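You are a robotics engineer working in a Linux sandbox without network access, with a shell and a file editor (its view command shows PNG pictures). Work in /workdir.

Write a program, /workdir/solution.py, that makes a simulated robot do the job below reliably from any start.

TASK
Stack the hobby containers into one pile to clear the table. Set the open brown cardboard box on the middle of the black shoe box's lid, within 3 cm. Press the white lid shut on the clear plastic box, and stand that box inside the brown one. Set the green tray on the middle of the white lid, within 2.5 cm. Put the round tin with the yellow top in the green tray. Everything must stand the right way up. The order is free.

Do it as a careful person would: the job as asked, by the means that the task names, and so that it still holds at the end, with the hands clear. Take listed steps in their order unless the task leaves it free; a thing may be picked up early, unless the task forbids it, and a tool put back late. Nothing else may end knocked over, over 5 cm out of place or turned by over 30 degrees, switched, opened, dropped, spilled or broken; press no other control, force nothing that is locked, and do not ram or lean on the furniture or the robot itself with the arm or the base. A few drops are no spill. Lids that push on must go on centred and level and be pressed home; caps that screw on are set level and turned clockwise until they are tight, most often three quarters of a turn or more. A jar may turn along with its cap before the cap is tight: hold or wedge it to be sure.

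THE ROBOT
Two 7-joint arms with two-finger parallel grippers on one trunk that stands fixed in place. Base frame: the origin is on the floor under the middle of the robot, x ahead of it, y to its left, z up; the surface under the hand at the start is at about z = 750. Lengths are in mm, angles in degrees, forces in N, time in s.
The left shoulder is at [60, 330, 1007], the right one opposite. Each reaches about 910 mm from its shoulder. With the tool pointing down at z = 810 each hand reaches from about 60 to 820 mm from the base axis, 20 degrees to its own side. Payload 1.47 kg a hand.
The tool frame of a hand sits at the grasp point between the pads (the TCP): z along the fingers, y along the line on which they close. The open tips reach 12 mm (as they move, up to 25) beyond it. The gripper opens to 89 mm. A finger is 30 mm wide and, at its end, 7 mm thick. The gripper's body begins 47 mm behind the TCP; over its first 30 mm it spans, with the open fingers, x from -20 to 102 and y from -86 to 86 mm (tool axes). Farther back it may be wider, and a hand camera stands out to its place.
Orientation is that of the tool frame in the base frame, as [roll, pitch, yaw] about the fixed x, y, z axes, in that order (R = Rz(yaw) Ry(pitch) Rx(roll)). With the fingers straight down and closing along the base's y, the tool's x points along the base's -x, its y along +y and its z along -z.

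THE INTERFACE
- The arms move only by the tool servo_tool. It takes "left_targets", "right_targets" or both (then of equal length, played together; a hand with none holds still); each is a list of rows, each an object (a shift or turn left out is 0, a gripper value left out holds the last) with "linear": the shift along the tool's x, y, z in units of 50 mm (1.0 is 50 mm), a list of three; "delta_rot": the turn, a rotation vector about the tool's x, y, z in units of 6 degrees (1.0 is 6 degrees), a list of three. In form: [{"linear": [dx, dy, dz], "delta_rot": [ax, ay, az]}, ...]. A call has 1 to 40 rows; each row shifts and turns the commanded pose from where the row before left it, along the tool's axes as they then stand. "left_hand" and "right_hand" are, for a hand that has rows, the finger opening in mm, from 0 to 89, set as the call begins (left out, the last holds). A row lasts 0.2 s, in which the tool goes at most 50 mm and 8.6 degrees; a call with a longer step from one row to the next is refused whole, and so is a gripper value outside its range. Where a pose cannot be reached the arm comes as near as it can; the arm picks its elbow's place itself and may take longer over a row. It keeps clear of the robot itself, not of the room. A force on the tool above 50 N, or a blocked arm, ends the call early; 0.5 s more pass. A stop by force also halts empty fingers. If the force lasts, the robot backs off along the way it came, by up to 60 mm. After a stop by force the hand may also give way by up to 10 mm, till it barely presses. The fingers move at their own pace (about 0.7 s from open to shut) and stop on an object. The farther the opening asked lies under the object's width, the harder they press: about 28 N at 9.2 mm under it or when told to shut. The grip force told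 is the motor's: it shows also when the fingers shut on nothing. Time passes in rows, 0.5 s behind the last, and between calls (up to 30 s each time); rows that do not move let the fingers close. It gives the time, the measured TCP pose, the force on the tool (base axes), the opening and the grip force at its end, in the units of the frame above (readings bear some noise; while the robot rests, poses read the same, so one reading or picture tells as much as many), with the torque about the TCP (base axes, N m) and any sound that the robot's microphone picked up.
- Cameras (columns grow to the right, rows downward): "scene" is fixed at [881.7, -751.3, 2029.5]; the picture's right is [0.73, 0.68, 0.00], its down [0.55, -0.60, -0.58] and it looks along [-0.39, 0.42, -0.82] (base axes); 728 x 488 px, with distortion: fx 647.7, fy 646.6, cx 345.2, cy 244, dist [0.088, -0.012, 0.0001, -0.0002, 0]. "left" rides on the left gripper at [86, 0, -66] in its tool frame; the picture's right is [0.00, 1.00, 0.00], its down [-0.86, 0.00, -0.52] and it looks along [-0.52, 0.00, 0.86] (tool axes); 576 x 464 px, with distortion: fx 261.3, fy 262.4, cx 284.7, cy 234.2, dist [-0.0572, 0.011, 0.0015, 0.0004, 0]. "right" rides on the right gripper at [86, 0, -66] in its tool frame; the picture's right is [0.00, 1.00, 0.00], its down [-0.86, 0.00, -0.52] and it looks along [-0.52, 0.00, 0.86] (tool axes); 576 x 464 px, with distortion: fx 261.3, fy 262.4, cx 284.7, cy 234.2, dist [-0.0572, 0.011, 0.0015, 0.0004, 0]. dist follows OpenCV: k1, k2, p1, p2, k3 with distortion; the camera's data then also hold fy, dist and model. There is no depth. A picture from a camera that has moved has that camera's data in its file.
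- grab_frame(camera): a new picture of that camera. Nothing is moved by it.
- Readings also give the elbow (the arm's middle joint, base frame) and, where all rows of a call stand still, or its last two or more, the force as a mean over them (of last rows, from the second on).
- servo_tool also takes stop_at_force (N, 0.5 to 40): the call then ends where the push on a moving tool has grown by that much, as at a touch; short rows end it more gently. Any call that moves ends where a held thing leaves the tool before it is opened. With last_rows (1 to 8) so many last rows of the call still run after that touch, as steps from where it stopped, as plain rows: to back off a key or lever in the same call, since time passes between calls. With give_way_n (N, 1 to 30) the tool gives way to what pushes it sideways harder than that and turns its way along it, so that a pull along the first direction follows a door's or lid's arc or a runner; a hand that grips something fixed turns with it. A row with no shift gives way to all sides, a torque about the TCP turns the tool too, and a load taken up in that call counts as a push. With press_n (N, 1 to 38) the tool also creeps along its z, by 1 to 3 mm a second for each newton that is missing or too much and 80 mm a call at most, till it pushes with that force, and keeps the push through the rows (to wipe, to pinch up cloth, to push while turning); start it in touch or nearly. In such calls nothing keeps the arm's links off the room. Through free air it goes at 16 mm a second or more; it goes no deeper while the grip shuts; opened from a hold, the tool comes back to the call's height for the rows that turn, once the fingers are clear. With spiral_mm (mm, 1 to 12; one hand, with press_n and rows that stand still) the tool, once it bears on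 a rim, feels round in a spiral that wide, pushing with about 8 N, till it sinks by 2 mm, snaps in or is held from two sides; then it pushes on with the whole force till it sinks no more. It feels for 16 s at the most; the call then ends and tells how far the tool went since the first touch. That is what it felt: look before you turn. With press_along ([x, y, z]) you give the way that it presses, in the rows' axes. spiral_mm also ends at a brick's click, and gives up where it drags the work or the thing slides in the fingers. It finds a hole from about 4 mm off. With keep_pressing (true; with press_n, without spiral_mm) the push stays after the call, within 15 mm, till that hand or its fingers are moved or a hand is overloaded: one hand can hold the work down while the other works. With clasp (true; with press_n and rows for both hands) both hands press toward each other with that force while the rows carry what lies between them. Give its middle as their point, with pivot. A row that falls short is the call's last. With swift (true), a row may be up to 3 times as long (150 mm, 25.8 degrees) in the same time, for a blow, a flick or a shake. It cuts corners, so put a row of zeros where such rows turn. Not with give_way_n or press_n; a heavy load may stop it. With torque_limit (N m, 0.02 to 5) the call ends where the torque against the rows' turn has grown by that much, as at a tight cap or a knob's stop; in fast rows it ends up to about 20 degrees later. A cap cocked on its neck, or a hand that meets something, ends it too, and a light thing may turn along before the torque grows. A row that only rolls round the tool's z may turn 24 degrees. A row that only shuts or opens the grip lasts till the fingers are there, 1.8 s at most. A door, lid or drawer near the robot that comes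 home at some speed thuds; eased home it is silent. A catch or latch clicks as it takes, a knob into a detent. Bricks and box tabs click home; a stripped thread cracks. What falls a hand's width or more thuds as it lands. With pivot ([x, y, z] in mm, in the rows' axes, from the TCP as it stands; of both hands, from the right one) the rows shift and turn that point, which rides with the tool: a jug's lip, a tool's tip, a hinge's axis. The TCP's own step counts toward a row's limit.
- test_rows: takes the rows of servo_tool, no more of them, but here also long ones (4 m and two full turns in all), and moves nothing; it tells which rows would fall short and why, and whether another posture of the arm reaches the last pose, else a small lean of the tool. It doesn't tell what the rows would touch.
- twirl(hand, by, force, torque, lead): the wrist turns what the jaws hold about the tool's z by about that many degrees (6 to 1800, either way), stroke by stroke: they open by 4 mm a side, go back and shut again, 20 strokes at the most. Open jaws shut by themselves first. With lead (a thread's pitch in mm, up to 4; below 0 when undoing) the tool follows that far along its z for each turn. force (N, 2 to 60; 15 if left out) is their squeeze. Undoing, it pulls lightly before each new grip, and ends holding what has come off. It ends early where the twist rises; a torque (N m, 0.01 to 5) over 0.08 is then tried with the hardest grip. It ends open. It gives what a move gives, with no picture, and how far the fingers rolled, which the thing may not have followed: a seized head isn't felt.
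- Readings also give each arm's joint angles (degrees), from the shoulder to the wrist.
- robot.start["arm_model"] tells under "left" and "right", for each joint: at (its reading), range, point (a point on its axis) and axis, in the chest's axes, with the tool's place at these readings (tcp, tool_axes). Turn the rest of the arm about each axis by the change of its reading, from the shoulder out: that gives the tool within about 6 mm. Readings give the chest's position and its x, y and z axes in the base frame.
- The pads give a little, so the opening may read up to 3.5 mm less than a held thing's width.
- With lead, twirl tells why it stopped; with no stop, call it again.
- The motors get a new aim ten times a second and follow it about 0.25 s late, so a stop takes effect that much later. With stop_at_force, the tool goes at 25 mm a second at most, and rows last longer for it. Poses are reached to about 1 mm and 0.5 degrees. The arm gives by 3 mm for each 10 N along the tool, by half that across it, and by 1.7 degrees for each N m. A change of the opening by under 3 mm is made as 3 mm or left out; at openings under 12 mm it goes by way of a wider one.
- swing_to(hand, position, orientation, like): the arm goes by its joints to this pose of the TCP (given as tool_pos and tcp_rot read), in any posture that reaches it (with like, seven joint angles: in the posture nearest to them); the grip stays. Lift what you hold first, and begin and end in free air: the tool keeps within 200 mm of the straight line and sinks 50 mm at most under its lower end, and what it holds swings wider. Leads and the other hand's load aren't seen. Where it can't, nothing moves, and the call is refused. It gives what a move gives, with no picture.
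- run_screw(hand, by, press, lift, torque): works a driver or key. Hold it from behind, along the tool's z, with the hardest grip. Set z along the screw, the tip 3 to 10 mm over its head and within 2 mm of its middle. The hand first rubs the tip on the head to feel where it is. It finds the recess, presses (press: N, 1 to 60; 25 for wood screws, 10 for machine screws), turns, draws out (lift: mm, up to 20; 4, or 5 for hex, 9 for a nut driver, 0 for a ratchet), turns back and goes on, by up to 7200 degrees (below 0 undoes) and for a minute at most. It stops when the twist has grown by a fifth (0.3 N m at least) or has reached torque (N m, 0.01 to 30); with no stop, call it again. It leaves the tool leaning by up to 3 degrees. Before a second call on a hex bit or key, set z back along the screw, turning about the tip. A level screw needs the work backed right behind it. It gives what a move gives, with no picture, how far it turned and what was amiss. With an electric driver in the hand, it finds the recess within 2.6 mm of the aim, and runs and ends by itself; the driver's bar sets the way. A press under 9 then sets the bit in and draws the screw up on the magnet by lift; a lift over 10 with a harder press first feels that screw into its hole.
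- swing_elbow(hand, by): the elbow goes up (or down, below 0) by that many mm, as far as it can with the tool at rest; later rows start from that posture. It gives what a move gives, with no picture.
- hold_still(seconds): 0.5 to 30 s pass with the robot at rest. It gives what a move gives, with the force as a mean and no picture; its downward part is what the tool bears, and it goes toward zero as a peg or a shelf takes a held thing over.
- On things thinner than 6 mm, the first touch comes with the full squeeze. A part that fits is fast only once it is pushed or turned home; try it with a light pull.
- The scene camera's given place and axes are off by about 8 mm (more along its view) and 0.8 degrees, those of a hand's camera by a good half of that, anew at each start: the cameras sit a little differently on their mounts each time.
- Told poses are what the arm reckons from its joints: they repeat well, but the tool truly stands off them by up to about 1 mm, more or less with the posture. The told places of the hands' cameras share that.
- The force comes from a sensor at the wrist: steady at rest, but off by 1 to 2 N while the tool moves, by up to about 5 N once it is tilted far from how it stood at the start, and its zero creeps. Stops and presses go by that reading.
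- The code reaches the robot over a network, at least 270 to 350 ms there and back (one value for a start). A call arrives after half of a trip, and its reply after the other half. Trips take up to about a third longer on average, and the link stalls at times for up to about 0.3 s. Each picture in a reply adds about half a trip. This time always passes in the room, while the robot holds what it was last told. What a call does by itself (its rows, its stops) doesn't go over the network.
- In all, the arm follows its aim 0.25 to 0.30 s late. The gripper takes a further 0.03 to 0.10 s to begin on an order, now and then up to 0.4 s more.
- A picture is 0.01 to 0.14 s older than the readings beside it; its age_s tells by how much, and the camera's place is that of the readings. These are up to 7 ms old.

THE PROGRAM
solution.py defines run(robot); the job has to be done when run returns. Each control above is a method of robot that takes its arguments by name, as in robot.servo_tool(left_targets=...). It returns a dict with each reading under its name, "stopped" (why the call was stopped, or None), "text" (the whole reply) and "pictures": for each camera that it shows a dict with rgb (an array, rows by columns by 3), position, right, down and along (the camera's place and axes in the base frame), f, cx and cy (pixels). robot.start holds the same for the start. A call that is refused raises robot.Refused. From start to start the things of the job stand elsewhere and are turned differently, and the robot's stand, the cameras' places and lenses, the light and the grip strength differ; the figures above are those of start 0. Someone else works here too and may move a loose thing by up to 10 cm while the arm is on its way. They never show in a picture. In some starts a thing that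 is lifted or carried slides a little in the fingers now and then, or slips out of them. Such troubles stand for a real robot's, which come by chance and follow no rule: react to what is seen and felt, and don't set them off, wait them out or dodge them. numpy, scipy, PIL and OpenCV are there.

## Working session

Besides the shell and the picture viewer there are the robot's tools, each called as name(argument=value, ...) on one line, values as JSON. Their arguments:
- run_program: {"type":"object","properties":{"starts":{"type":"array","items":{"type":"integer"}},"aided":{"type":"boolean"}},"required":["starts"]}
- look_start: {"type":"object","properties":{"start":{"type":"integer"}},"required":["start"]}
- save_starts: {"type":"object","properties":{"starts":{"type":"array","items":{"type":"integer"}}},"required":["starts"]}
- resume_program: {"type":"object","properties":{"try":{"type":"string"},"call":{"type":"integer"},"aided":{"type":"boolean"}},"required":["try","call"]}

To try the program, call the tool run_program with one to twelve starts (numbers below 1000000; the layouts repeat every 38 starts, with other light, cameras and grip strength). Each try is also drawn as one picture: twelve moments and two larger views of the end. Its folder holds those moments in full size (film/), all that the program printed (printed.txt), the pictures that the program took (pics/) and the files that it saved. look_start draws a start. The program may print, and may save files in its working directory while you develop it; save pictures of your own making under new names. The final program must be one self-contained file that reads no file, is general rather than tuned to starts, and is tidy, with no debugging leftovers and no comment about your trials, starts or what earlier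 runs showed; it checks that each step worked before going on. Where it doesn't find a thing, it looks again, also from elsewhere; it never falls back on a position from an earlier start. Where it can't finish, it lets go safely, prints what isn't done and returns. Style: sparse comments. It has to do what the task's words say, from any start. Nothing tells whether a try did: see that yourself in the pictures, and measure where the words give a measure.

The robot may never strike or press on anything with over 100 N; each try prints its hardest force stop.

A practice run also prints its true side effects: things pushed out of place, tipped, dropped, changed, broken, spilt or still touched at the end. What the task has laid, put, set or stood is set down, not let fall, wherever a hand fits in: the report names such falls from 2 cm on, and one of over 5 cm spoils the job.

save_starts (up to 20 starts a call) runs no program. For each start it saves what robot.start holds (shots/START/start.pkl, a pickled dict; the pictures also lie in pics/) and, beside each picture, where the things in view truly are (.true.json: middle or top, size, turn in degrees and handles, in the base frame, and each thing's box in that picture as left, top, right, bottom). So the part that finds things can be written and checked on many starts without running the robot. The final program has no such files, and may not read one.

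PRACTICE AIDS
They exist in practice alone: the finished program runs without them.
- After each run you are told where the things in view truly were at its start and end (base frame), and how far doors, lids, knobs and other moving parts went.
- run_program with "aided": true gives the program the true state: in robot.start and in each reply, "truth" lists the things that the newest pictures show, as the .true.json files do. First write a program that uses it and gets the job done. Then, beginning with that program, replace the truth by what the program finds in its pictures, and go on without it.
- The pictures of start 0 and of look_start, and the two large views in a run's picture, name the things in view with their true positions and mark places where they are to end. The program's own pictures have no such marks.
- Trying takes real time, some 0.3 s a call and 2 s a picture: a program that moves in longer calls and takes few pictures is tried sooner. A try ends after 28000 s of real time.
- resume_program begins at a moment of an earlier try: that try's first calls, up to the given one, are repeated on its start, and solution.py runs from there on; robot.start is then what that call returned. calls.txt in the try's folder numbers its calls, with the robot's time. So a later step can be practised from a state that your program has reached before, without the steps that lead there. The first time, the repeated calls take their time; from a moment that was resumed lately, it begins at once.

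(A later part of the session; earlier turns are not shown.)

```bash
cd /workdir && cat src/a_base.py && cat src/c_arm.py
```

```text
"""Stacks the hobby containers on the shoe box.

Things are found by fitting their outlines to the hand cameras' pictures, and are set down by touch.
Lengths are in mm, angles in degrees. A thing's frame sits at the middle of its underside.
"""
from contextlib import suppress
from dataclasses import dataclass
from functools import lru_cache
from itertools import product
from typing import Callable

import cv2
import numpy as np
from scipy.spatial.transform import Rotation

TABLE = 750.0
SAFE_Z = 1030.0
STRETCH = 635.0
FINGER_POINTS = 54
UP = np.array([0.0, 0.0, 1.0])
STILL = [{'linear': [0, 0, 0]}]


class Unfinished(Exception):
    """The job cannot be taken further."""


class Setback(Exception):
    """A step went wrong and may be tried again."""


# ---------------------------------------------------------------- geometry

def rot(axes, degrees):
    return Rotation.from_euler(axes, degrees, degrees=True).as_matrix()


def about(axis, degrees):
    return Rotation.from_rotvec(np.multiply(axis, degrees), degrees=True).as_matrix()


def wrap(angle, period=360):
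    return (angle + period / 2) % period - period / 2


def unit(angle):
    return np.array([np.cos(np.radians(angle)), np.sin(np.radians(angle)), 0.0])


def bearing(v):
    return np.degrees(np.arctan2(v[1], v[0]))


def down(way, tilt=0):
    """Fingers down, with the camera on the side of the heading `way` and the tips tilted to that side."""
    return rot('z', way) @ rot('y', -tilt) @ np.diag([1.0, -1.0, -1.0])


def heading(R):
    """The tool's turn about the vertical, leaving its lean aside."""
    return bearing((R[0, 0] - R[1, 1], R[1, 0] + R[0, 1]))


def fingertip(opening):
    return np.interp(opening, [0, 15, 25, 40, 60, 89], [24.4, 25.1, 25.2, 24.2, 21.0, 12.2])


@lru_cache
def hand(opening):
    """Points on the fingers, then on the rest of the hand and the wrist, each with the room that it wants."""
    y, z = opening / 2, fingertip(opening)
    finger = ((0, 0), (6, 0), (12, 0), (0, 14), (13, 14), (0, 28), (14, 28), (0, 42), (18, 42))
    body = [(x, y + 26, z - 52) for x in (-10, 10)] + [(x, 52 + 0.4 * opening, -66) for x in (-8, 8)]
    body += [*product((-24, 4, 32), (0, 26, 52), [-47]), *product((-36, 36), (25, 50), (-95, -140)),
             (-56, 16, -80), (-56, 16, -122), (76, 15, -78), (100, 15, -62), (110, 15, -80), (60, 5, -105)]
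    wrist = [(*(40 * unit(a))[:2], back) for a, back in product(range(0, 181, 45), (-180, -235, -290))]
    half = ([(x, y + out, z - up, 2) for x, (out, up) in product((-15, 0, 15), finger)]
            + [(*p, 9) for p in body] + [(*p, 25) for p in wrist])
    return np.array([(x, s * y, z, room) for x, y, z, room in half for s in (1, -1)])


def ring(z, length, width, radius):
    """Points round a level rectangle with rounded corners."""
    points = []
    for k, (sx, sy) in enumerate(((1, 1), (-1, 1), (-1, -1), (1, -1))):
        corner = np.array([sx * (length / 2 - radius), sy * (width / 2 - radius), z])
        points += [corner + radius * unit(90 * k + a) for a in np.linspace(0, 90, 7 if radius else 1)]
    return np.array(points)


class Pose:
    def __init__(self, p=(0, 0, 0), R=np.eye(3)):
        self.p, self.R = np.array(p, float), R

    def __matmul__(self, other):
        if isinstance(other, Pose):
            return Pose(self @ other.p, self.R @ other.R)
        return self.p + np.asarray(other, float) @ self.R.T

    def __add__(self, shift):
        return Pose(self.p + shift, self.R)

    def inverse(self):
        return Pose(-self.p @ self.R, self.R.T)

    def back(self, distance):
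        return self + -distance * self.R[:, 2]

    def at_height(self, z):
        return self + (z - self.p[2]) * UP

    def varied(self, change):
        return Pose(self.p + change[:3], about(change[3:], 1) @ self.R)

    def turned(self, angle):
        return Pose(self.p, self.R @ rot('z', angle))

    def level(self, z):
        return Pose([*self.p[:2], z], rot('z', self.yaw))

    def flipped(self, height):
        """The same place for a thing of that height, the other way up."""
        return self @ Pose(height * UP, rot('x', 180))

    def apart(self, other):
        return np.linalg.norm((self.p - other.p)[:2])

    def angle_to(self, other):
        return np.degrees(Rotation.from_matrix(self.R.T @ other.R).magnitude())

    @property
    def yaw(self):
        return bearing(self.R[:, 0])

    @property
    def tilt(self):
        return np.degrees(np.arccos(np.clip(self.R[2, 2], -1, 1)))

    @property
    def lean(self):
        """Of a tool, from pointing straight down."""
        return 180 - self.tilt


# ---------------------------------------------------------------- the things

def share(rgb, weights):
    return rgb @ np.float32(weights) / (rgb.sum(-1) + 40)


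def paleness(rgb):
    return rgb.min(-1) / 200


def greyness(rgb):
    return rgb.min(-1) / (rgb.max(-1) + 1)


def white(rgb):
    return (greyness(rgb) > 0.78) & (rgb.min(-1) > 95)


def yellow(rgb):
    """Overexposed yellow is paler."""
    return share(rgb, (0.5, 0.5, -1)) > np.where(rgb[..., 0] > 250, 0.05, 0.11)


def bare_table(rgb):
    return share(rgb, (1, 0, -1)) < -0.12


@dataclass(eq=False)
class Grasp:
    pose: Pose              # of the tool, in the thing's frame
    opening: float          # of the fingers: coming, leaving
    release: float
    gauge: tuple            # range of the opening when the thing is held
    cost: float = 0.0
    squeeze: float = 0.0
    shallow: bool = False   # on a rim so low that the inner finger has to bear on the thing


@dataclass(eq=False)
class Thing:
    name: str
    rings: tuple            # (z, length, width, corner radius), the widest near the top first
    height: float
    tone: Callable          # grows from the surroundings into the thing
    colour: Callable        # true for its pixels
    clear: bool = False     # then that holds on the blue table only
    shiny: bool = False     # then tone and colour are those of its top, and the rest is metal
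    flat: bool = True       # lies level when left to itself
    floor: float = 0.0      # height at which it bears the next thing
    cavity: tuple = ()      # heights between which it is hollow
    grasps: tuple = ()      # for taking it to the pile
    rescues: tuple = ()     # for taking it however it has fallen
    task: str = ''
    tolerance: float = 0.0  # from the middle of the thing below
    turns: tuple = (0, 180)
    pose: Pose = None
    view: object = None
    placed: bool = False    # has been set down on the pile by hand
    astray: bool = False    # may lie anywhere, any way up
    misses: int = 0         # failures to take it, in a row

    def __post_init__(self):
        self.hull = np.vstack([ring(*r) for r in self.rings])
        self.body = np.vstack([self.hull, ring(0, *self.rings[-1][1:])])
        self.half = np.array(self.rings[0][1:3]) / 2
        self.round = self.half[0] == self.half[1]
        self.sight = max(160, 1.7 * np.linalg.norm(self.half))

    def renew(self, pose, view):
        """Takes the new pose, in that of its like-looking turns which is nearest to the old one."""
        turn = wrap(pose.yaw - self.pose.yaw) if self.pose else 0
        self.pose, self.view = pose.turned(-turn if self.round else -180 * round(turn / 180)), view

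    def setback(self, what, missed=False):
        self.astray, self.placed = True, False
        self.misses += missed
        return Setback(f'the {self.name} {what}')

    @property
    def middle(self):
        return self.pose @ (self.height / 2 * UP)

    def landing(self, grasp):
        """A pose on the table from which it tips upright; failing that, onto its side; or else upside down."""
        axis = np.cross(grasp.pose.R[:, 2], -UP) + 1e-3 * grasp.pose.R[:, 1] * [1, 1, 0]
        axis /= np.linalg.norm(axis)
        foot = (ring(0, *self.rings[-1][1:]) @ np.cross(axis, UP)).max()
        tipping = np.degrees(np.arctan2(foot, self.height / 2))
        shape = grasp.pose @ hand(grasp.release)[:, :3]
        halfway = [about(axis, 90)] if self.round else [rot('x', 118)] if self.clear else []
        for R in (*(about(axis, tilt) for tilt in np.linspace(0, tipping - 10, 9)), *halfway, about(axis, 180)):
            pose = Pose((TABLE - (self.body @ R[2]).min()) * UP - R @ (self.height / 2 * UP) * [1, 1, 0], R)
            if (pose @ grasp.pose).lean < 68 and ((pose @ shape)[:, 2] - TABLE > hand(0)[:, 3]).all():
                return pose
        return None

    def beside(self, points):
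        """How far the points lie outside the thing's walls, and their heights in its frame."""
        local, corner = self.pose.inverse() @ points, self.rings[0][3]
        out, z = abs(local[:, :2]) - self.half + corner, local[:, 2]
        taper = (self.half[0] - self.rings[-1][1] / 2) * np.clip(1 - z / self.height, 0, 1)
        return np.linalg.norm(np.maximum(out, 0), axis=1) + np.minimum(out.max(1), 0) - corner + taper, z

    def distance(self, points):
        side, z = self.beside(points)
        outside = np.max([side, z - self.height, -z], 0)
        if not self.cavity:
            return outside
        return np.maximum(outside, np.min([-side - 2, z - self.cavity[0], self.cavity[1] - z], 0))

    def hint(self, rgb):
        """True for pixels that may be the thing's, whichever way up it lies."""
        if self.shiny:
            return share(rgb, (1, 0, -1)) > -0.02
        return self.colour(rgb) | (self.clear & ~bare_table(rgb))

    def contrast(self, inside, outside):
        step = self.tone(inside) - self.tone(outside)
        if self.shiny:
            step = np.maximum(step * (self.tone(inside) > 0.2), (inside - outside)[..., 0] / 250)
        return np.clip(step / 0.1, -1, 1) * (0.2 + 0.8 * self.hint(inside))


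def pinch(tips, way, tilt=0, beyond=24.5, lead=0):
    """Tool pose whose fingertips end at `tips`, or with their lower corner at that height and `lead` ahead."""
    lean = np.sin(np.radians(tilt))
    return Pose(tips + 15 * abs(lean) * UP + lead * lean * unit(way), down(way, tilt)).back(beyond)


def by_faces(tips, way):
    """The two tool poses that point along the heading `way` and close on a thing's top and underside."""
    return [Pose(tips, down(way, 90) @ rot('z', turn)).back(24.5) for turn in (90, -90)]


def walls(x, y):
    """The middles of four walls, each with both headings that run along it."""
    return [(rot('z', 90 * k) @ [(x, y)[k % 2], 0, 0], 90 * (k + s)) for k, s in product(range(4), (1, -1))]


def make_things():
    sides, ends = (1, -1), (0, 180)
    shoe = Thing('black shoe box', ((120, 317, 199, 2), (84, 317, 199, 2), (0, 311, 191, 2)), 120,
                 lambda c: c[..., 2] / -300, lambda c: c.max(-1) < 125, floor=120)

    def box_grasps(*tilts):
        return [Grasp(pinch(p + 20 * unit(h) + 11.5 * UP, h, t), 40, 30, (0.8, 6), abs(t))
                for (p, h), t in product(walls(98, 105.5), tilts)]

    box = Thing('brown box', ((36, 200.8, 215.4, 0), (0, 200.8, 215.4, 0)), 36,
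                lambda c: share(c, (1, 0, -1)), lambda c: share(c, (1, 0, -1)) > 0.08, floor=1.5, cavity=(1.5, 99),
                grasps=box_grasps(0), rescues=box_grasps(0, 25),
                task='set the brown box on the shoe box', tolerance=15, turns=(0, 90, 180, 270))

    # The clear box's wall leans outward, and only a deep pinch along it carries the box level.
    tub = Thing('clear box', ((59.5, 162.4, 90.3, 25.5), (61, 161.4, 89.3, 25.5), (0, 140, 68, 15.5)), 61,
                paleness, lambda c: (greyness(c) > 0.35) & (share(c, (1, 0, -1)) < -0.04), clear=True,
                floor=60.5, cavity=(1.5, 199),
                grasps=[Grasp(Pose([0, s * 37.2, 34], rot('x', -6 * s) @ down(h)), 34, 30, (1.2, 7))
                        for s, h in product(sides, ends)],
                task='stand the clear box in the brown one', tolerance=25)
    tub.rescues = (
        tub.grasps
        + [Grasp(Pose([s * 77, 0, 50], rot('y', 8 * s)) @ pinch(-24 * UP, h, t, lead=18), 34, 30, (1.2, 16), 30)
           for s, h, t in product(sides, (90, 270), (0, 25, 45, -25, -45))]
        + [Grasp(Pose().flipped(61) @ pinch(38 * UP, h, t, 17), 89, 89, (64, 82), 20, 50)
           for h, t in product(ends, (0, 25, -25, 50, -50))])

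    lid = Thing('white lid', ((15.5, 170.2, 98.2, 30), (17, 165.2, 93.2, 27.5), (0.5, 170.2, 98.2, 30)), 17,
                paleness, white, flat=False, floor=17, cavity=(-99, 12),
                grasps=[Grasp(pinch([0, s * 42.5, 13.5], h), 26, 20, (10, 15), shallow=True)
                        for s, h in product(sides, ends)],
                task='press the white lid shut', tolerance=30)
    lid.rescues = (
        [Grasp(pinch(p + 13.5 * UP, h), 26, 20, (10, 15), 60 * (h % 180 > 0), shallow=True)
         for p, h in walls(78.5, 42.5)]
        + [Grasp(Pose().flipped(17) @ pinch(p + 7 * UP, h, t, lead=8), 28, 28, (1, 9))
           for (p, h), t in product(walls(84, 48), (0, 25, 45, 56, 64, -25))]
        + [Grasp(pose, 46, 46, (8, 30), 40) for p, h in walls(60, 24)[::2]
           for shift in ((0, -45, 45) if p[1] ** 2 > 1 else (0,))
           for pose in by_faces(p + [shift, 0, 8], h + 90)])

    def tray_grasps(spots, tilts, cost, lead):
        return [Grasp(pinch(p + 4.5 * UP, h, t, lead=lead), 26, 20, (0.8, 6), cost * abs(t))
                for (p, h), t in product(spots, tilts)]

    rims = walls(63.5, 43.5)
    tray = Thing('green tray', ((16, 129, 89.2, 0), (0, 129, 89.2, 0)), 16,
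                 lambda c: share(c, (-1, 2, -1)), lambda c: share(c, (-1, 2, -1)) > 0.1, floor=1.5, cavity=(1.5, 99),
                 grasps=tray_grasps([(p, h) for p, h in rims if h % 180 == 0], (0, 12, 22, 32, 40), 6, -60),
                 task='set the green tray on the lid', tolerance=12)
    tray.rescues = (tray_grasps(rims, (0, 25, 45, -25), 1, 8)
                    + [Grasp(pose, 46, 46, (8, 19), 40) for p, h in walls(40, 20)[::2]
                       for pose in by_faces(p + 8 * UP, h + 90)])

    ways = range(0, 360, 15)
    tin = Thing('round tin', ((23.7, 75.8, 75.8, 37.9),), 24,
                lambda c: share(c, (0.6, 0.6, -1.2)), yellow, shiny=True,
                grasps=[Grasp(pinch(3.5 * UP, h, t, 17), 89, 86, (71, 78), 6 * t, 60)
                        for h, t in product(ways, (0, 12, 22))],
                task='put the tin in the tray', tolerance=28, turns=(90, 270))
    tin.rescues = (
        [Grasp(side @ pinch(z * UP, h, t, 17, lead=14), 89, 89, (68, 78), 4 * z, 60)
         for side, z, h, t in product((Pose(), Pose().flipped(24)), (3.5, 11), ways, (0, 25, 45, 60, -25, -40))]
        + [Grasp(pose, 50, 50, (19, 27), 60, 10) for h in ways for pose in by_faces(12 * UP, h)])
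    return shoe, box, tub, lid, tray, tin


# ---------------------------------------------------------------- moving

class Arm:
    """One arm with its camera."""

    def __init__(self, robot, side):
        self.robot, self.side = robot, side
        self.sign = 1 if side == 'left' else -1
        self.shoulder = np.add(robot.start['chest position'], robot.start['arm_model'][side]['point'][0])
        self.rest = Pose([340, self.sign * 450, 1100], down(0))
        self.mount = np.zeros(6)
        self.grasp = self.load = self.held = None
        self.cramped = False
        self.read(robot.start)

    def read(self, reply):
        self.tool = Pose(reply[self.side + '_tool_pos'], rot('xyz', reply[self.side + '_tcp_rot']))
        self.opening = reply[self.side + '_gripper_width']
        self.told = reply.get('text') or ''

    def look(self):
        picture = self.robot.grab_frame(camera=self.side)['pictures'][self.side]
        return View(picture, self.mount, self.tool, self.opening)

    def azimuth(self, pose):
        return bearing(pose.p - self.shoulder)

    def radius(self, pose):
        return np.linalg.norm((pose.p - self.shoulder)[:2])

    def twist(self, pose):
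        return wrap(heading(pose.R) - self.azimuth(pose))

    def stretch(self, pose):
        """Distance from the shoulder to the nearest place that the wrist's first joint can take."""
        wrist = pose.back(247).p - self.shoulder
        along = wrist @ pose.R[:, 2]
        return np.hypot(np.linalg.norm(wrist - along * pose.R[:, 2]) - 76, along)

    def effort(self, pose):
        twist = abs(self.twist(pose))
        return (0.3 * twist + 10 * max(0, twist - 145) + 0.2 * self.radius(pose)
                + 2 * max(0, 300 - self.radius(pose.back(247)))
                + 10 * max(0, self.stretch(pose + 30 * UP) - STRETCH + 5))

    def reachable(self, pose):
        """The pose, shifted toward or away from the shoulder as far as reach demands."""
        outward = unit(self.azimuth(pose))
        pose = pose + outward * max(0, 260 - self.radius(pose))
        while self.stretch(pose) > STRETCH and self.radius(pose) > 300:
            pose = pose + -4 * outward
        return pose

    def between(self, start, end, step, swing=8.4):
        """Poses along a straight move whose turn goes the way round that keeps the wrist within its range."""
        a, b = (self.azimuth(pose) + self.twist(pose) for pose in (start, end))
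        first = rot('z', -a) @ start.R
        lean = Rotation.from_matrix(first.T @ rot('z', -b) @ end.R).as_rotvec(degrees=True)
        turn = abs(b - a) + np.linalg.norm(lean)
        count = int(np.ceil(max(1, np.linalg.norm(end.p - start.p) / step, turn / swing)))
        return [Pose(start.p + t * (end.p - start.p), rot('z', a + t * (b - a)) @ first @ about(lean, t))
                for t in np.arange(1, count + 1) / count]

    def rows(self, poses, step, swing=8.4):
        way = [self.tool]
        for pose in poses:
            way += self.between(way[-1], pose, step, swing)
        return [{'linear': (row.p / 50).tolist(),
                 'delta_rot': (Rotation.from_matrix(row.R).as_rotvec(degrees=True) / 6).tolist()}
                for row in (start.inverse() @ end for start, end in zip(way, way[1:]))]

    def can_follow(self, poses):
        try:
            reply = self.robot.test_rows(**{self.side + '_targets': self.rows(poses, 250, 32)})
        except self.robot.Refused:
            return False
        return 'every row is in reach' in reply['text']

    def servo(self, rows, opening=None, **options):
        """Plays the rows and gives the reason if they were stopped. Notices a lost load."""
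        if opening is not None:
            options[self.side + '_hand'] = float(opening)
        stop = ''
        for i in range(0, len(rows), 40):
            reply = self.robot.servo_tool(**{self.side + '_targets': rows[i:i + 40]}, **options)
            self.read(reply)
            stop = reply['stopped'] or ''
            if stop:
                break
        if self.load and ('left the tool' in stop or self.opening < self.grasp.gauge[0]):
            raise self.unload().setback('slipped out')
        return stop

    def unload(self):
        thing, self.load = self.load, None
        thing.pose = self.tool @ self.held
        return thing

    def at(self, pose, within):
        return np.linalg.norm(self.tool.p - pose.p) < within and self.tool.angle_to(pose) < within / 2

    def move(self, *poses, step=45, opening=None):
        stop = self.servo(self.rows(poses, step) + STILL, opening)
        if not stop and not self.at(poses[-1], 3):
            stop = self.servo(self.rows(poses[-1:], 15) + STILL, stop_at_force=12)
        if stop or not self.at(poses[-1], 6):
            self.cramped = not stop
            raise Setback(f'the {self.side} arm did not get through')

    def feel(self, pose, force, step=2):
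        """Goes slowly toward the pose; true if something was touched on the way."""
        return bool(self.servo(self.rows([pose], step), stop_at_force=force))

    def press(self, force):
        """Presses along the fingers; true if something snaps."""
        self.servo(STILL * 8, press_n=force)
        return 'snap' in self.told

    def ease_off(self):
        self.servo(self.rows([self.tool.back(30)], 6) + STILL)

    def grip(self, opening):
        self.servo(STILL * 3, opening)

    def let_go(self, distance):
        """Opens the fingers if they were to hold something, and draws them back."""
        if self.load:
            self.unload()
        if self.grasp:
            self.grip(self.grasp.release)
        self.grasp = None
        self.move(self.reachable(self.tool.back(distance)), step=15)

    def route(self, start, end):
        """Poses that lead above everything on the table."""
        z = max(SAFE_Z + 1.5 * max(0, start.lean - 40, end.lean - 40), min(start.p[2], end.p[2]))
        return [self.reachable(p.at_height(z)) for p in (start, end) if p.p[2] < z and start.apart(end) > 30] + [end]

    def travel(self, pose, opening=None):
        if self.cramped:
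            self.servo(self.rows([self.reachable(self.tool.at_height(max(1120, self.tool.p[2])))], 25))
            self.cramped = not self.unfold()
        self.move(*self.route(self.tool, self.reachable(pose)), opening=opening)

    @property
    def parked(self):
        return self.at(self.rest, 8)

    def park(self):
        if not self.parked:
            self.travel(self.rest)

    def unfold(self):
        """Swings to the resting place in a posture from which the whole table can be worked."""
        try:
            self.read(self.robot.swing_to(hand=self.side, position=self.rest.p.tolist(), orientation=[180, 0, 0],
                                          like=[0, -20, 0, 110, 0, 90, 0]))
        except self.robot.Refused:
            return False
        return self.parked

    def viewpoint(self, thing, turn=0, farther=0):
        """A pose from which the camera has the whole thing in sight."""
        top = Pose(thing.middle + thing.height / 2 * UP)
        tilt = np.clip((self.radius(top) - 600) / 6, 0, 35)
        R = down(self.azimuth(top), tilt) @ rot('z', -turn)
        return self.reachable(Pose(top.p, R) @ Pose([0.45 * (thing.sight - 160), 0, -thing.sight - farther]))

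    def round_about(self, middle):
        """Poses that show the surroundings of a place from three sides."""
        ways = self.azimuth(middle) + np.array([-90, 0, 90])
        return [Pose(middle.p + 110 * unit(way), down(way)).at_height(1170) for way in ways]

    def lookouts(self):
        """Poses that between them show this arm's part of the table."""
        return [Pose([x, self.sign * y, z], down(self.sign * way, tilt)) for x, y, z, way, tilt in (
            (480, 480, 1200, 90, 0), (560, 250, 1180, 0, 25), (400, 450, 1180, 0, 0),
            (470, 150, 1180, -45, 0), (600, 480, 1150, 10, 25), (640, 150, 1130, -20, 30))]
```

```bash
cd /workdir && cat src/b_vision.py && cat dev/t18.py && cat dev/build.sh dev/res.py dev/wrap.py
```

```text
# ---------------------------------------------------------------- seeing

MOUNT_SLACK = (5, 5, 8, 0.5, 0.5, 0.5)
FLAT = (30, 30, 1e-3, 1e-3, 1e-3, 10)
LEVEL = (30, 30, 8, 1e-3, 1e-3, 10)
LOOSE = (30, 30, 8, 5, 5, 10)
GRASPED = (4, 3, 3, 2, 2, 1)
SLID = (3, 0.5, 4, 3, 4, 0.5)


def sample(image, uv, how=cv2.INTER_LINEAR):
    values = cv2.remap(image, uv.astype(np.float32).reshape(-1, *uv.shape[-2:]), None, how)
    return values.reshape(uv.shape[:-1] + image.shape[2:])


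class View:
    """One picture of a hand camera, brightened if it is dim. `mount` is the camera's offset from its told place."""

    def __init__(self, picture, mount, tool, opening):
        self.picture, self.mount = picture, mount
        self.rgb = cv2.GaussianBlur(picture['rgb'].astype(np.float32), (0, 0), 0.7)
        table = self.rgb[bare_table(self.rgb)][:, 2]
        self.rgb *= np.clip(175 / np.median(table), 1, 2.2) if len(table) else 1
        self.told = Pose(picture['position'], np.stack([picture[k] for k in ('right', 'down', 'along')], 1))
        self.tones = {}
        self.free = np.zeros(self.rgb.shape[:2], np.uint8)
        self.free[4:-30, 4:-4] = 1
        y, z = opening / 2, fingertip(opening)
        finger = ((y - 4, z + 4), (y + 12, z + 4), (y - 4, z - 60), (y + 20, z - 60))
        knuckle = ((y, z - 42), (y + 26, z - 42), (0, z - 80), (max(y + 26, 55), z - 80))
        for side, part in product((1, -1), (finger, knuckle)):
            self.hide(tool @ [(x, side * a, b) for x in (-18, 19) for a, b in part])

    def hide(self, points, margin=0):
        outline = cv2.convexHull(self.project(points).astype(np.int32))
        cv2.fillConvexPoly(self.free, outline, 0)
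        if margin:
            cv2.polylines(self.free, [outline], True, 0, 2 * margin)

    def rays(self, points, mount=None):
        """Undistorted image coordinates and depths."""
        camera = self.told @ Pose().varied(self.mount if mount is None else mount)
        local = (points - camera.p) @ camera.R
        depth = np.maximum(local[..., 2], 5)
        return np.clip(local[..., :2] / depth[..., None], -3, 3), depth

    def project(self, points, mount=None):
        x, y = np.moveaxis(self.rays(points, mount)[0], -1, 0)
        lens, r = self.picture, x * x + y * y
        k1, k2, p1, p2, k3 = lens['dist']
        gain = 1 + r * (k1 + r * (k2 + r * k3))
        return np.stack([(x * gain + 2 * p1 * x * y + p2 * (r + 2 * x * x)) * lens['f'] + lens['cx'],
                         (y * gain + 2 * p2 * x * y + p1 * (r + 2 * y * y)) * lens['fy'] + lens['cy']], -1)

    def tone(self, thing):
        if thing not in self.tones:
            self.tones[thing] = thing.tone(self.rgb).astype(np.float32)
        return self.tones[thing]

    def colours(self, points):
        """The pixels at those of the points that are in sight."""
        uv = self.project(points)
        return sample(self.rgb, uv)[sample(self.free, uv, cv2.INTER_NEAREST) > 0]

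    def edges(self, thing, pose, reach, mount=None):
        """Searches across the thing's expected outline, `reach` pixels each way, for its edge.

        Gives the outline's points that are in sight (in the thing's frame), where their edges are seen,
        the normals (scaled down for near points) and whether the edge is distinct.
        """
        corners = cv2.convexHull(self.rays(pose @ thing.hull, mount)[0].astype(np.float32), returnPoints=False)
        loop = thing.hull[np.append(corners, corners[0])]
        length = np.r_[0, np.cumsum(np.linalg.norm(np.diff(loop, axis=0), axis=1))]
        stations = (np.arange(160) + 0.5) / 160 * length[-1]
        points, ahead = (np.stack([np.interp(stations + d, length, c) for c in loop.T], 1) for d in (0, 0.3))
        uv = self.project(pose @ points, mount)
        along = self.project(pose @ ahead, mount) - uv
        along /= np.linalg.norm(along, axis=1, keepdims=True) + 1e-9
        scale = np.maximum(1, 200 / self.rays(pose @ points, mount)[1])[:, None]
        across = along[:, ::-1] * [1, -1] * scale
        steps = np.arange(-reach - 3, reach + 3.1, 0.5)
        lines = uv[:, None] + steps[:, None] * across[:, None]
        seen = sample(self.free, lines[:, ::3], cv2.INTER_NEAREST).all(1)
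        profile = np.mean([sample(self.tone(thing), lines + d * along[:, None]) for d in (-1.2, 0, 1.2)], 0)
        drop, steps = profile[:, :-6] - profile[:, 6:], steps[3:-3]
        row = np.arange(len(drop))
        best = np.argmax((drop * np.exp(-0.6 * (steps / reach) ** 2))[:, 2:-2], 1) + 2
        best += (drop[row, best + 1] > drop[row, best]).astype(int) - (drop[row, best - 1] > drop[row, best])
        a, b, c = (drop[row, best + k] for k in (-1, 0, 1))
        offset = steps[best] + 0.5 * np.clip((a - c) / np.minimum(2 * (a - 2 * b + c), -1e-6), -0.5, 0.5)
        return points[seen], (uv + offset[:, None] * across)[seen], (across / scale ** 2)[seen], b[seen] > 0.04

    def misfit(self, pose, edges, mount=None):
        points, uv, normals, _ = edges
        return ((self.project(pose @ points, mount) - uv) * normals).sum(1)

    def match(self, thing, pose):
        """How well the picture bears out the pose, from 0 to 1. It must be pinned along both axes."""
        edges = self.edges(thing, pose, 4)
        points, distinct = edges[0], edges[3]
        if len(points) < 20:
            return 0.0
        hits = distinct & (abs(self.misfit(pose, edges)) < 1.5)
        beyond = abs(points[:, :2]) - thing.half
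        for axis in (0, 1):
            sides = [(beyond.argmax(1) == axis) & (points[:, axis] * s > 0) for s in (1, -1)]
            if max(hits[side].sum() / (side.sum() + 2) for side in sides) < 0.45:
                return 0.0
        return hits.mean() * min(1.0, 0.7 + len(points) / 400)

    def plausible(self, thing, pose, expected=False):
        """Whether the colours fit inside the outline and, for a thing found anew on the table, around it."""
        grid = [(x * thing.half[0], y * thing.half[1], thing.height)
                for x, y in product(np.linspace(-0.7, 0.7, 9), repeat=2)]
        inside = self.colours(pose @ grid)
        coloured = len(inside) < 8 or thing.colour(inside).mean() > (0.3 if thing.clear else 0.65)
        if pose.p[2] > TABLE + 50:
            return coloured or thing.clear
        around = self.colours(pose @ ring(thing.height, *(2 * thing.half + 40), thing.half.min()))
        return coloured and (expected or bare_table(around).sum() > 0.27 * len(around))

    def shows_table(self, points):
        """True for points behind which the bare table is seen, so that nothing can be there."""
        uv = self.project(points)
        return bare_table(sample(self.rgb, uv)) & (sample(self.free, uv, cv2.INTER_NEAREST) > 0)

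    def outlines(self, hulls, count=48):
        """Pixels round the outline of each of many sets of points, and the outward normals there."""
        uv = self.project(hulls).astype(np.float32)
        compass = np.float32([unit(a)[:2] for a in range(0, 361, 15)])
        loop = np.take_along_axis(uv, (uv @ compass.T).argmax(1)[..., None], 1)
        length = np.cumsum(np.linalg.norm(np.diff(loop, axis=1, prepend=loop[:, :1]), axis=2) + 1e-3, 1)
        lap = 2 * np.arange(len(loop))[:, None]
        known, wanted = (lap + length / length[:, -1:]).ravel(), lap + (np.arange(count) + 0.5) / count
        here, ahead = (np.dstack([np.interp(wanted + d, known, loop[..., k].ravel()) for k in (0, 1)])
                       for d in (0, 0.002))
        along = (ahead - here) / (np.linalg.norm(ahead - here, axis=2, keepdims=True) + 1e-9)
        return here, along[..., ::-1] * [1, -1]

    def candidates(self, thing, area, count=4, cell=4.0):
        """Likely level poses in an area (middle, half sizes), by a template search in the view from above."""
        (x, y, z), (dx, dy) = area
        xs, ys = np.arange(x - dx, x + dx, cell), np.arange(y - dy, y + dy, cell)
        grid = np.dstack([*np.meshgrid(xs, ys), np.full((len(ys), len(xs)), z + thing.height)])
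        uv = self.project(grid)
        free = cv2.erode(sample(self.free, uv, cv2.INTER_NEAREST), np.ones((3, 3), np.uint8))
        free &= (self.rays(grid)[1] > 20) & (np.linalg.norm(grid - self.told.p, axis=2) < 800)
        tone = cv2.GaussianBlur(sample(self.tone(thing), uv), (0, 0), 0.8)
        gy, gx = np.gradient(tone)
        weight = free / np.maximum(np.hypot(gx, gy), 0.04)
        inflow = -np.gradient(gx * weight, axis=1) - np.gradient(gy * weight, axis=0)
        outline = ring(*thing.rings[0])[:, :2].astype(np.float32) / cell
        field = (inflow / cv2.arcLength(outline, True)
                 + 0.5 * free * thing.colour(sample(self.rgb, uv)) / cv2.contourArea(outline)).astype(np.float32)
        middle = int(np.linalg.norm(thing.half) / cell) + 2
        yaws = [0] if thing.round else range(0, 180, 5)
        scores = []
        for yaw in yaws:
            template = np.zeros((2 * middle + 1,) * 2, np.uint8)
            corners = (outline @ rot('z', yaw)[:2, :2].T + middle) * 16
            cv2.fillConvexPoly(template, corners.round().astype(np.int32), 255, cv2.LINE_AA, 4)
            scores.append(cv2.filter2D(field, -1, template / np.float32(255), borderType=cv2.BORDER_CONSTANT))
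        best, turn = np.max(scores, 0), np.argmax(scores, 0)
        for _ in range(count):
            j, i = np.unravel_index(best.argmax(), best.shape)
            if best[j, i] < 0.35:
                break
            pose = Pose([xs[i], ys[j], z], rot('z', yaws[turn[j, i]]))
            yield pose
            if not thing.round and thing.half.min() > 0.8 * thing.half.max():
                yield pose.turned(90)
            cv2.circle(best, (int(i), int(j)), 7, 0, -1)


def fit(thing, guess, views, slack, frame=None, start=0, calibrate=False):
    """The pose near `guess` that fits the outlines in the views; with `calibrate`, also the camera's mount.

    `slack` is the expected shift along, and turn about, the axes of `frame`.
    """
    frame = frame or Pose(guess.p)
    spread = np.array([*slack, *(MOUNT_SLACK if calibrate else ())], float)
    x = np.zeros(len(spread)) + start

    def unpack(x):
        return frame @ Pose().varied(x[:6]) @ frame.inverse() @ guess, (x[6:] if calibrate else None)

    for reach in (14, 10, 6, 4, 3):
        edges = [view.edges(thing, unpack(x)[0], reach, unpack(x)[1]) for view in views]
        distinct = np.concatenate([e[3] for e in edges])
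        if distinct.sum() < 12:
            break

        def misfit(x):
            pose, offset = unpack(x)
            return np.concatenate([view.misfit(pose, e, offset) for view, e in zip(views, edges)])[distinct]

        error = misfit(x)
        slopes = np.stack([(misfit(x + d) - error) / 0.01 for d in 0.01 * np.eye(len(x))], 1)
        step = np.zeros(len(x))
        for scale in np.geomspace(reach / 2, reach / 7, 6):
            weight = 0.45 / (1 + ((error + slopes @ step) / scale) ** 2)
            step = -np.linalg.solve(slopes.T * weight @ slopes + np.diag(spread ** -2),
                                    slopes.T @ (weight * error) + x / spread ** 2)
        x += step
    return unpack(x) if calibrate else unpack(x)[0]


def track(view, thing, guess, tool, slack):
    """The pose of a held thing, or None. A large slide is believed only if it fits clearly better."""
    score, best = 0.35, None
    for start in (np.zeros(6), *(9 * s * np.eye(6)[axis] for axis, s in product((2, 3, 4), (1, -1)))):
        pose = fit(thing, guess, [view], slack, tool, start)
        match = view.match(thing, pose)
        if match > score + 0.15:
            score, best = match, pose
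        if score > 0.7:
            break
    return best


def follow(view, thing):
    """The pose of a thing that stands level in the pile, or None."""
    pose = fit(thing, thing.pose, [view], FLAT)
    if view.match(thing, pose) > 0.5:
        return pose
    for start in view.candidates(thing, (thing.pose.p, (280, 280))):
        pose = fit(thing, start, [view], FLAT)
        if view.match(thing, pose) > 0.8 and view.plausible(thing, pose):
            return pose
    return None


def locate(view, thing, areas, guess=None, least=0.55):
    """The pose of a thing at rest in one of the areas, or None. It is level unless the picture says otherwise."""
    def judge(pose):
        pose = fit(thing, pose, [view], LOOSE)
        expected = guess is not None and pose.apart(guess) < 25
        doubt = 0.012 * max(0, pose.tilt - 4) + 0.03 * max(0, TABLE - 12 - pose.p[2])
        return view.plausible(thing, pose, expected) * (view.match(thing, pose) - doubt), pose

    score, pose = judge(guess) if guess else (0, None)
    if score < 0.85:
        others = [judge(fit(thing, start, [view], LEVEL)) for area in areas for start in view.candidates(thing, area)]
        score, pose = max([(score, pose)] + others, key=lambda found: found[0])
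    if score < least:
        return None
    z = min((middle[2] for middle, _ in areas), key=lambda z: abs(z - pose.p[2]))
    if thing.flat and abs(z - pose.p[2]) < 9:
        level = fit(thing, pose.level(z), [view], FLAT)
        if view.match(thing, level) > (0.5 if pose.tilt < 5 else score - 0.12):
            return level
    return pose


def agreement(thing, views, middles, turns, reach):
    """For many poses at once, how much contrast the views show across the outline, `reach` mm each way."""
    corners = thing.body[::1 + len(thing.body) // 40] - thing.height / 2 * UP
    hulls = middles[:, None] + corners @ turns.transpose(0, 2, 1)
    score = -0.03 * np.maximum(0, TABLE - 3 - hulls[..., 2].min(1))
    if thing.shiny:
        # Only metal that faces upward stands out; the rest mirrors the table.
        upward = turns[:, 2] @ (corners / abs(corners).max(0)).T
        top = np.take_along_axis(hulls, upward.argmax(1)[:, None, None], 1)
        hulls = np.where(upward[..., None] > -0.1, hulls, top)
    for view in views:
        uv, normals = view.outlines(hulls)
        step = normals * np.maximum(1.2, reach * view.picture['f'] / view.rays(middles)[1])[:, None, None]
        contrast = thing.contrast(sample(view.rgb, uv - step), sample(view.rgb, uv + step))
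        score += np.where(sample(view.free, uv, cv2.INTER_NEAREST), contrast, 0.2).mean(1) / len(views)
    return score


def search(thing, views, middle, spread, avoid=()):
    """The score and pose of a thing that may lie any way up, by a random search that narrows in."""
    random = np.random.default_rng(0)
    middles = middle + np.multiply(spread, random.uniform(-1, 1, (32000, 3)))
    votes = sum(thing.hint(sample(view.rgb, view.project(middles))).astype(float) for view in views)
    middles = middles[np.argsort(-(votes + 1.5 * random.random(len(votes))) * (middles[:, 2] > TABLE))[:6000]]
    angles = random.uniform(0, 360, middles.shape)
    angles[:, 1] = random.normal(random.choice([0, 0, 40, 65, 90, 115, 140, 180, 180], len(angles)), 10)
    turns = Rotation.from_euler('zxz', angles, degrees=True)
    for keep, reach in zip(np.geomspace(400, 3, 14).astype(int), np.geomspace(14, 1.2, 14)):
        brood = max(1, min(200, 3000 // len(middles)))
        parents = np.repeat(np.arange(len(middles)), brood)
        steps = reach * random.uniform(0.2, 1.2, (len(parents), 1)) * random.normal(size=(2, len(parents), 3))
        steps[:, ::brood] = 0
        middles = middles[parents] + 0.7 * steps[0]
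        turns = Rotation.from_rotvec(steps[1] / thing.half.mean()) * turns[parents]
        barred = sum(np.linalg.norm(middles - spot, axis=1) < 45 for spot in avoid)
        scores = (agreement(thing, views, middles, turns.as_matrix(), reach) - barred).reshape(-1, brood)
        best = np.argsort(-scores.max(1))[:keep]
        chosen = best * brood + scores.argmax(1)[best]
        middles, turns = middles[chosen], turns[chosen]
    return scores.max(), Pose(middles[0], turns[0].as_matrix()).back(thing.height / 2)


def shows_tabs(lid, pose, views):
    """Whether the two tabs of a lid's underside stand out above what the pose takes for its top."""
    tabs = pose @ list(product((-84.5, 84.5), np.linspace(-18, 18, 5), (20, 22, 24, 26)))
    grey = []
    for view in views:
        outline = cv2.convexHull(view.project(pose @ lid.hull).astype(np.float32))
        beyond = [cv2.pointPolygonTest(outline, uv.tolist(), True) < -1.8 for uv in view.project(tabs)]
        white = view.colours(pose @ ring(14, 100, 50, 20))
        if any(beyond) and len(white):
            pixels = view.colours(tabs[beyond])
            grey += list((greyness(pixels) > 0.6) & (pixels.min(-1) > 0.55 * np.median(white.min(-1))))
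    return sum(grey) > 0.45 * len(grey) + 2


def yellowness(tin, pose, views):
    """Above zero if the face that the pose takes for the tin's top looks yellow, below if it looks like metal."""
    face = pose @ np.vstack([ring(24, d, d, d / 2) for d in (20, 50)])
    pixels = [view.colours(face) for view in views if (pose.inverse() @ view.told.p)[2] > 50]
    return np.median(tin.tone(np.vstack(pixels))) - 0.13 if sum(map(len, pixels)) else 0.0


class Ground:
    """A map of the table from some views: how much bare room there is, and where something unknown may stand."""

    CELL, CORNER, SHAPE = 5, np.array([150, -900]), (190, 360)

    def __init__(self, views, things):
        self.views = views
        self.spots = np.dstack([np.indices(self.SHAPE).transpose(1, 2, 0) * self.CELL + self.CORNER,
                                np.full(self.SHAPE, TABLE)])
        known = np.zeros(self.SHAPE, np.uint8)
        for thing in things:
            cv2.fillConvexPoly(known, cv2.convexHull(np.int32(self.cells(thing.pose @ thing.body)[::-1]).T), 1)
        bare = self.empty(self.spots)
        self.room = self.CELL * cv2.distanceTransform(np.uint8(bare & (known == 0)), cv2.DIST_L2, 5)
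        self.unknown = ~bare & (cv2.dilate(known, np.ones((5, 5), np.uint8)) == 0)

    def cells(self, points):
        index = np.clip(((points[:, :2] - self.CORNER) / self.CELL).round(), 0, np.subtract(self.SHAPE, 1))
        return tuple(index.astype(int).T)

    def empty(self, points):
        return np.any([view.shows_table(points) for view in self.views], 0)

    def risk(self, points):
        """Grows with the number of low points that may meet something unknown."""
        low = points[(points[:, 2] < TABLE + 110) & self.unknown[self.cells(points)]]
        return np.where(low[:, 2] < TABLE + 25, 8, 1)[~self.empty(low)].sum() if len(low) else 0

    def clearings(self, arm, count=4):
        """The roomiest bare spots within the arm's easy reach, with their radii."""
        reach = np.linalg.norm((self.spots - arm.shoulder)[..., :2], axis=2)
        merit = self.room - abs(reach - 420) * 0.3 - 2 * np.maximum(0, abs(reach - 420) - 110)
        for _ in range(count):
            best = np.unravel_index(merit.argmax(), self.SHAPE)
            yield self.spots[best], self.room[best]
            merit[np.linalg.norm(self.spots - self.spots[best], axis=2) < 60] = -1e3


import sys,glob,pickle,numpy as np
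exec(open('/workdir/dev/final.py').read())
things=make_things(); tray=things[4]
def load(f):
    d=pickle.load(open(f,'rb')); return View(list(d['pictures'].values())[0],d['mount'],Pose(d['p'],d['R']),d['w']),d['truth']
def relief(tray,pose,views):
    lines=np.stack([ring(16,129-2*i,89-2*i,25-i) for i in np.linspace(5,21,9)],1)
    out=[]
    for view in views:
        if (pose.inverse()@view.told.p)[2]>50:
            uv=view.project(pose@lines)
            g=sample(view.rgb,uv)[...,1][sample(view.free,uv,cv2.INTER_NEAREST).all(1)]
            out+=list(np.ptp(g,axis=1)/g.mean(1))
    return np.percentile(out,[50,75]) if out else None
import re
rng=np.random.default_rng(0)
for log in sorted(glob.glob('/workdir/runs/*/log.txt')):
    L=open(log).read()
    for m in re.finditer(r'SEARCH (\d+) green tray .*\n(?:.*\n)?.*SURVEY green tray misses \d+ (\[.*?\]) y(\S+) t(\S+) .*true t(\d+)',L):
        fs=[glob.glob(log[:-7]+'s%03d_*.pkl'%(int(m[1])+k)) for k in range(3)]
        if not all(fs) or float(m[4])>8: continue
        views=[load(f[0])[0] for f in fs]
        pose=fit(tray,Pose(eval(m[2]),rot('z',float(m[3]))),views,LOOSE)
        print(log[14:-8],m[1],'true',m[5],relief(tray,pose,views).round(3),relief(tray,pose+[1.5,1.5,1.5],views).round(3))
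#!/bin/bash
cd /workdir; cat src/a_base.py src/b_vision.py src/c_arm.py src/d_job.py > dev/final.py
if [ "$1" = final ]; then cp dev/final.py solution.py; else cat dev/final.py dev/wrap.py > solution.py; fi
python -m pyflakes dev/final.py 2>/dev/null; python -c "import ast;ast.parse(open('solution.py').read())"; wc -l dev/final.py
"""res.py RUN_START time 'pile,names' [only_thing]: builds a solution.py that resumes the job with the next thing astray."""
import sys,re,subprocess
run,T,pile=sys.argv[1],float(sys.argv[2]),[n for n in sys.argv[3].split(',') if n]; only=sys.argv[4] if len(sys.argv)>4 else None
L=open(f'/workdir/runs/{run}/log.txt').read()
M={m[0]:eval(m[1]) for m in re.findall(r'CAL (\w+) (\[.*?\])',L)}
P={m[1]:(eval(m[2]),float(m[3])) for m in re.findall(r'([\d.]+) (?:SEE|FOLLOW) \d+ \w+ ([a-z ]+) [\d.]+ (\[.*?\]) y(\S+)',L) if float(m[0])<=T}
subprocess.run('/workdir/dev/build.sh'); subprocess.run(['/workdir/dev/call.sh',run,str(T)])
open('/workdir/solution.py','a').write(f'''
def _job(robot):
    st=robot.start
    if 'arm_model' not in st: st['arm_model']={{s:{{'point':[[60,g*330,0]]}} for s,g in (('left',1),('right',-1))}}
    job=Job(robot); job.right.mount[:],job.left.mount[:]={M['right']},{M['left']}
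    _log('CAL right',{M['right']}); _log('CAL left',{M['left']})
    for a in job.arms: a.grip(89); a.cramped=True; a.park()
    for t in job.things:
        if t.name in {P}: p,y={P}[t.name]; t.pose=Pose(p,rot('z',y)); _log('SEE 0 old',t.name,'1.00',_err(t,t.pose))
    job.pile=[job.shoe]+[getattr(job,n) for n in {pile}]
    for t in job.pile[1:]: t.placed=True
    if {only!r}:
        t=getattr(job,{only!r}); t.astray=True; t.pose=t.pose or Pose([500,0,750])
        for k in range(6):
            try: job.rescue(t)
            except Setback as e: print('Trying again',e); job.recover()
            if not t.astray: break
        return
    job.things[len(job.pile)].astray=True; job.disturbed=True; job.STEPS=16
    try: job.work(); print('complete')
    except Unfinished as e: print('Stopped',e)
    job.clear_hands()
_run=_job
''')


# ======== dev wrapper
import pickle as _pk, sys as _sys, traceback as _tb
_LOG=open('log.txt','w'); _TR={}; _N=[0]; _T=[0]
_NAMES={'black shoe box':'shoe box','brown box':'kit box','clear box':'lidded parts box','white lid':'lid','green tray':'parts tray','round tin':'tin of beeswax'}
def _log(*a): _print('%6.1f'%_T[0],*[np.round(x,1).tolist() if isinstance(x,(np.ndarray,np.floating,float)) else x for x in a],file=_LOG,flush=True)
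_print=print
def _say(*a): _log('SAY',*a); _print(*a)
def _err(thing,pose):
    if pose is None: return 'NONE'
    s='%s y%.1f t%.1f'%(pose.p.round(1).tolist(),pose.yaw,pose.tilt); t=_TR.get(_NAMES[thing.name])
    if t:
        c=np.array(t['centre']); d=(pose@[0,0,t['size'][2]/2]-c)@rot('z',t['yaw'])
        s+=' ERR %s %.1f (true t%d)'%(d.round(1).tolist(),0 if thing.round else wrap(pose.yaw-t['yaw'],180),t['tilt'])
    return s
class _Robot:
    def __init__(s,r): s.r=r; s.start=r.start; s.Refused=r.Refused
    def __getattr__(s,n):
        def call(**k):
            r=getattr(s.r,n)(**k); _T[0]=r.get('time_s',_T[0])
            for t in r.get('truth',[]):
                if 'centre' in t: _TR[t['name']]=t
            if n=='test_rows' and 'every row is in reach' not in r['text']: _log('TEST',r['text'][:300].replace('\n',' | '))
            if n=='servo_tool':
                a='left' if 'left_targets' in k else 'right'
                snd=[l for l in r['text'].split('\n') if l.startswith('heard')]
                _log('   ',a[0],len(k[a+'_targets']),{q:v for q,v in k.items() if 'targets' not in q} or '',r[a+'_tool_pos'],r[a+'_tcp_rot'],'F',r.get(a+'_mean force',r[a+'_wrist_force']),'w',r[a+'_gripper_width'],(r['stopped'] or '')[11:75],snd or '')
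            return r
        return call
def _hook(cls,name,f):
    old=getattr(cls,name)
    def new(*a,**k):
        r=old(*a,**k); f(r,*a,**k); return r
    setattr(cls,name,new)
def _looked(v,arm):
    f=_sys._getframe(2)
    while f.f_code.co_name in ('look_from','<listcomp>','new','search_from','<genexpr>'): f=f.f_back
    v.n=_N[0]; _N[0]+=1; v.why=f.f_code.co_name
    _pk.dump(dict(pictures={arm.side:v.picture},p=arm.tool.p,R=arm.tool.R,w=arm.opening,mount=arm.mount.copy(),truth=list(_TR.values())),open('s%03d_%s.pkl'%(v.n,v.why),'wb'))
_hook(Arm,'look',_looked)
_hook(Job,'plan',lambda r,j,t,*a:_log('PLAN',t.name,r[0].side,r[1].pose.p,'head',heading((t.pose@r[1].pose).R),'tilt',r[1].pose.lean))
_hook(Job,'calibrate',lambda r,j,arm,t:_log('CAL',arm.side,np.round(arm.mount,2).tolist(),_err(t,t.pose)))
_hook(Job,'lid_level',lambda r,j,*a:_log('LEVEL',r-j.tub.pose.p[2]-61))
_hook(Job,'nudge',lambda r,j,*a:_log('NUDGE',a[:2]))
_hook(Job,'survey',lambda r,j,t:_log('SURVEY',t.name,'misses',t.misses,_err(t,t.pose)))
_hook(Job,'ferry',lambda r,j,arm,t,g,end,gr:_log('OPTION',arm.side,t.rescues.index(g),'lean',(t.pose@g.pose).lean,'cost',j.grasp_cost(t,g,[t.pose@g.pose],gr),'land',t.landing(g).tilt,'lean',end.lean,end.p,'z',r[0].p[2]))
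_hook(Arm,'can_follow',lambda r,a,p:_log('CAN',r))
_hook(Arm,'unfold',lambda r,a:_log('UNFOLD',a.side,r))
_hook(Job,'prepare',lambda r,j:_log('SHOE',_err(j.shoe,j.shoe.pose)))
_hook(Arm,'let_go',lambda r,a,*x:_log('LETGO'))
_search=search
def search(t,views,m,s,*a):
    r=_search(t,views,m,s,*a); _log('SEARCH',views[0].n,t.name,'%.2f'%r[0],_err(t,r[1])); return r
_locate,_track,_run,_follow=locate,track,run,follow
def follow(v,t,*a,**k):
    p=_follow(v,t,*a,**k); _log('FOLLOW',v.n,v.why,t.name,'%.2f'%(v.match(t,p) if p else 0),_err(t,p)); return p
def locate(v,t,*a,**k):
    p=_locate(v,t,*a,**k); _log('SEE',v.n,v.why,t.name,'%.2f'%(v.match(t,p) if p else 0),_err(t,p)); return p
def track(v,t,*a,**k):
    p=_track(v,t,*a,**k); _log('TRACK',v.n,v.why,t.name,'%.2f'%(v.match(t,p) if p else 0),_err(t,p)); return p
def run(robot):
    import builtins
    globals()['print']=lambda *a,**k:_print(*a,**k) if k else _say(*a)
    try: _run(_Robot(robot))
    except Exception: _log('CRASH',_tb.format_exc()); raise
```

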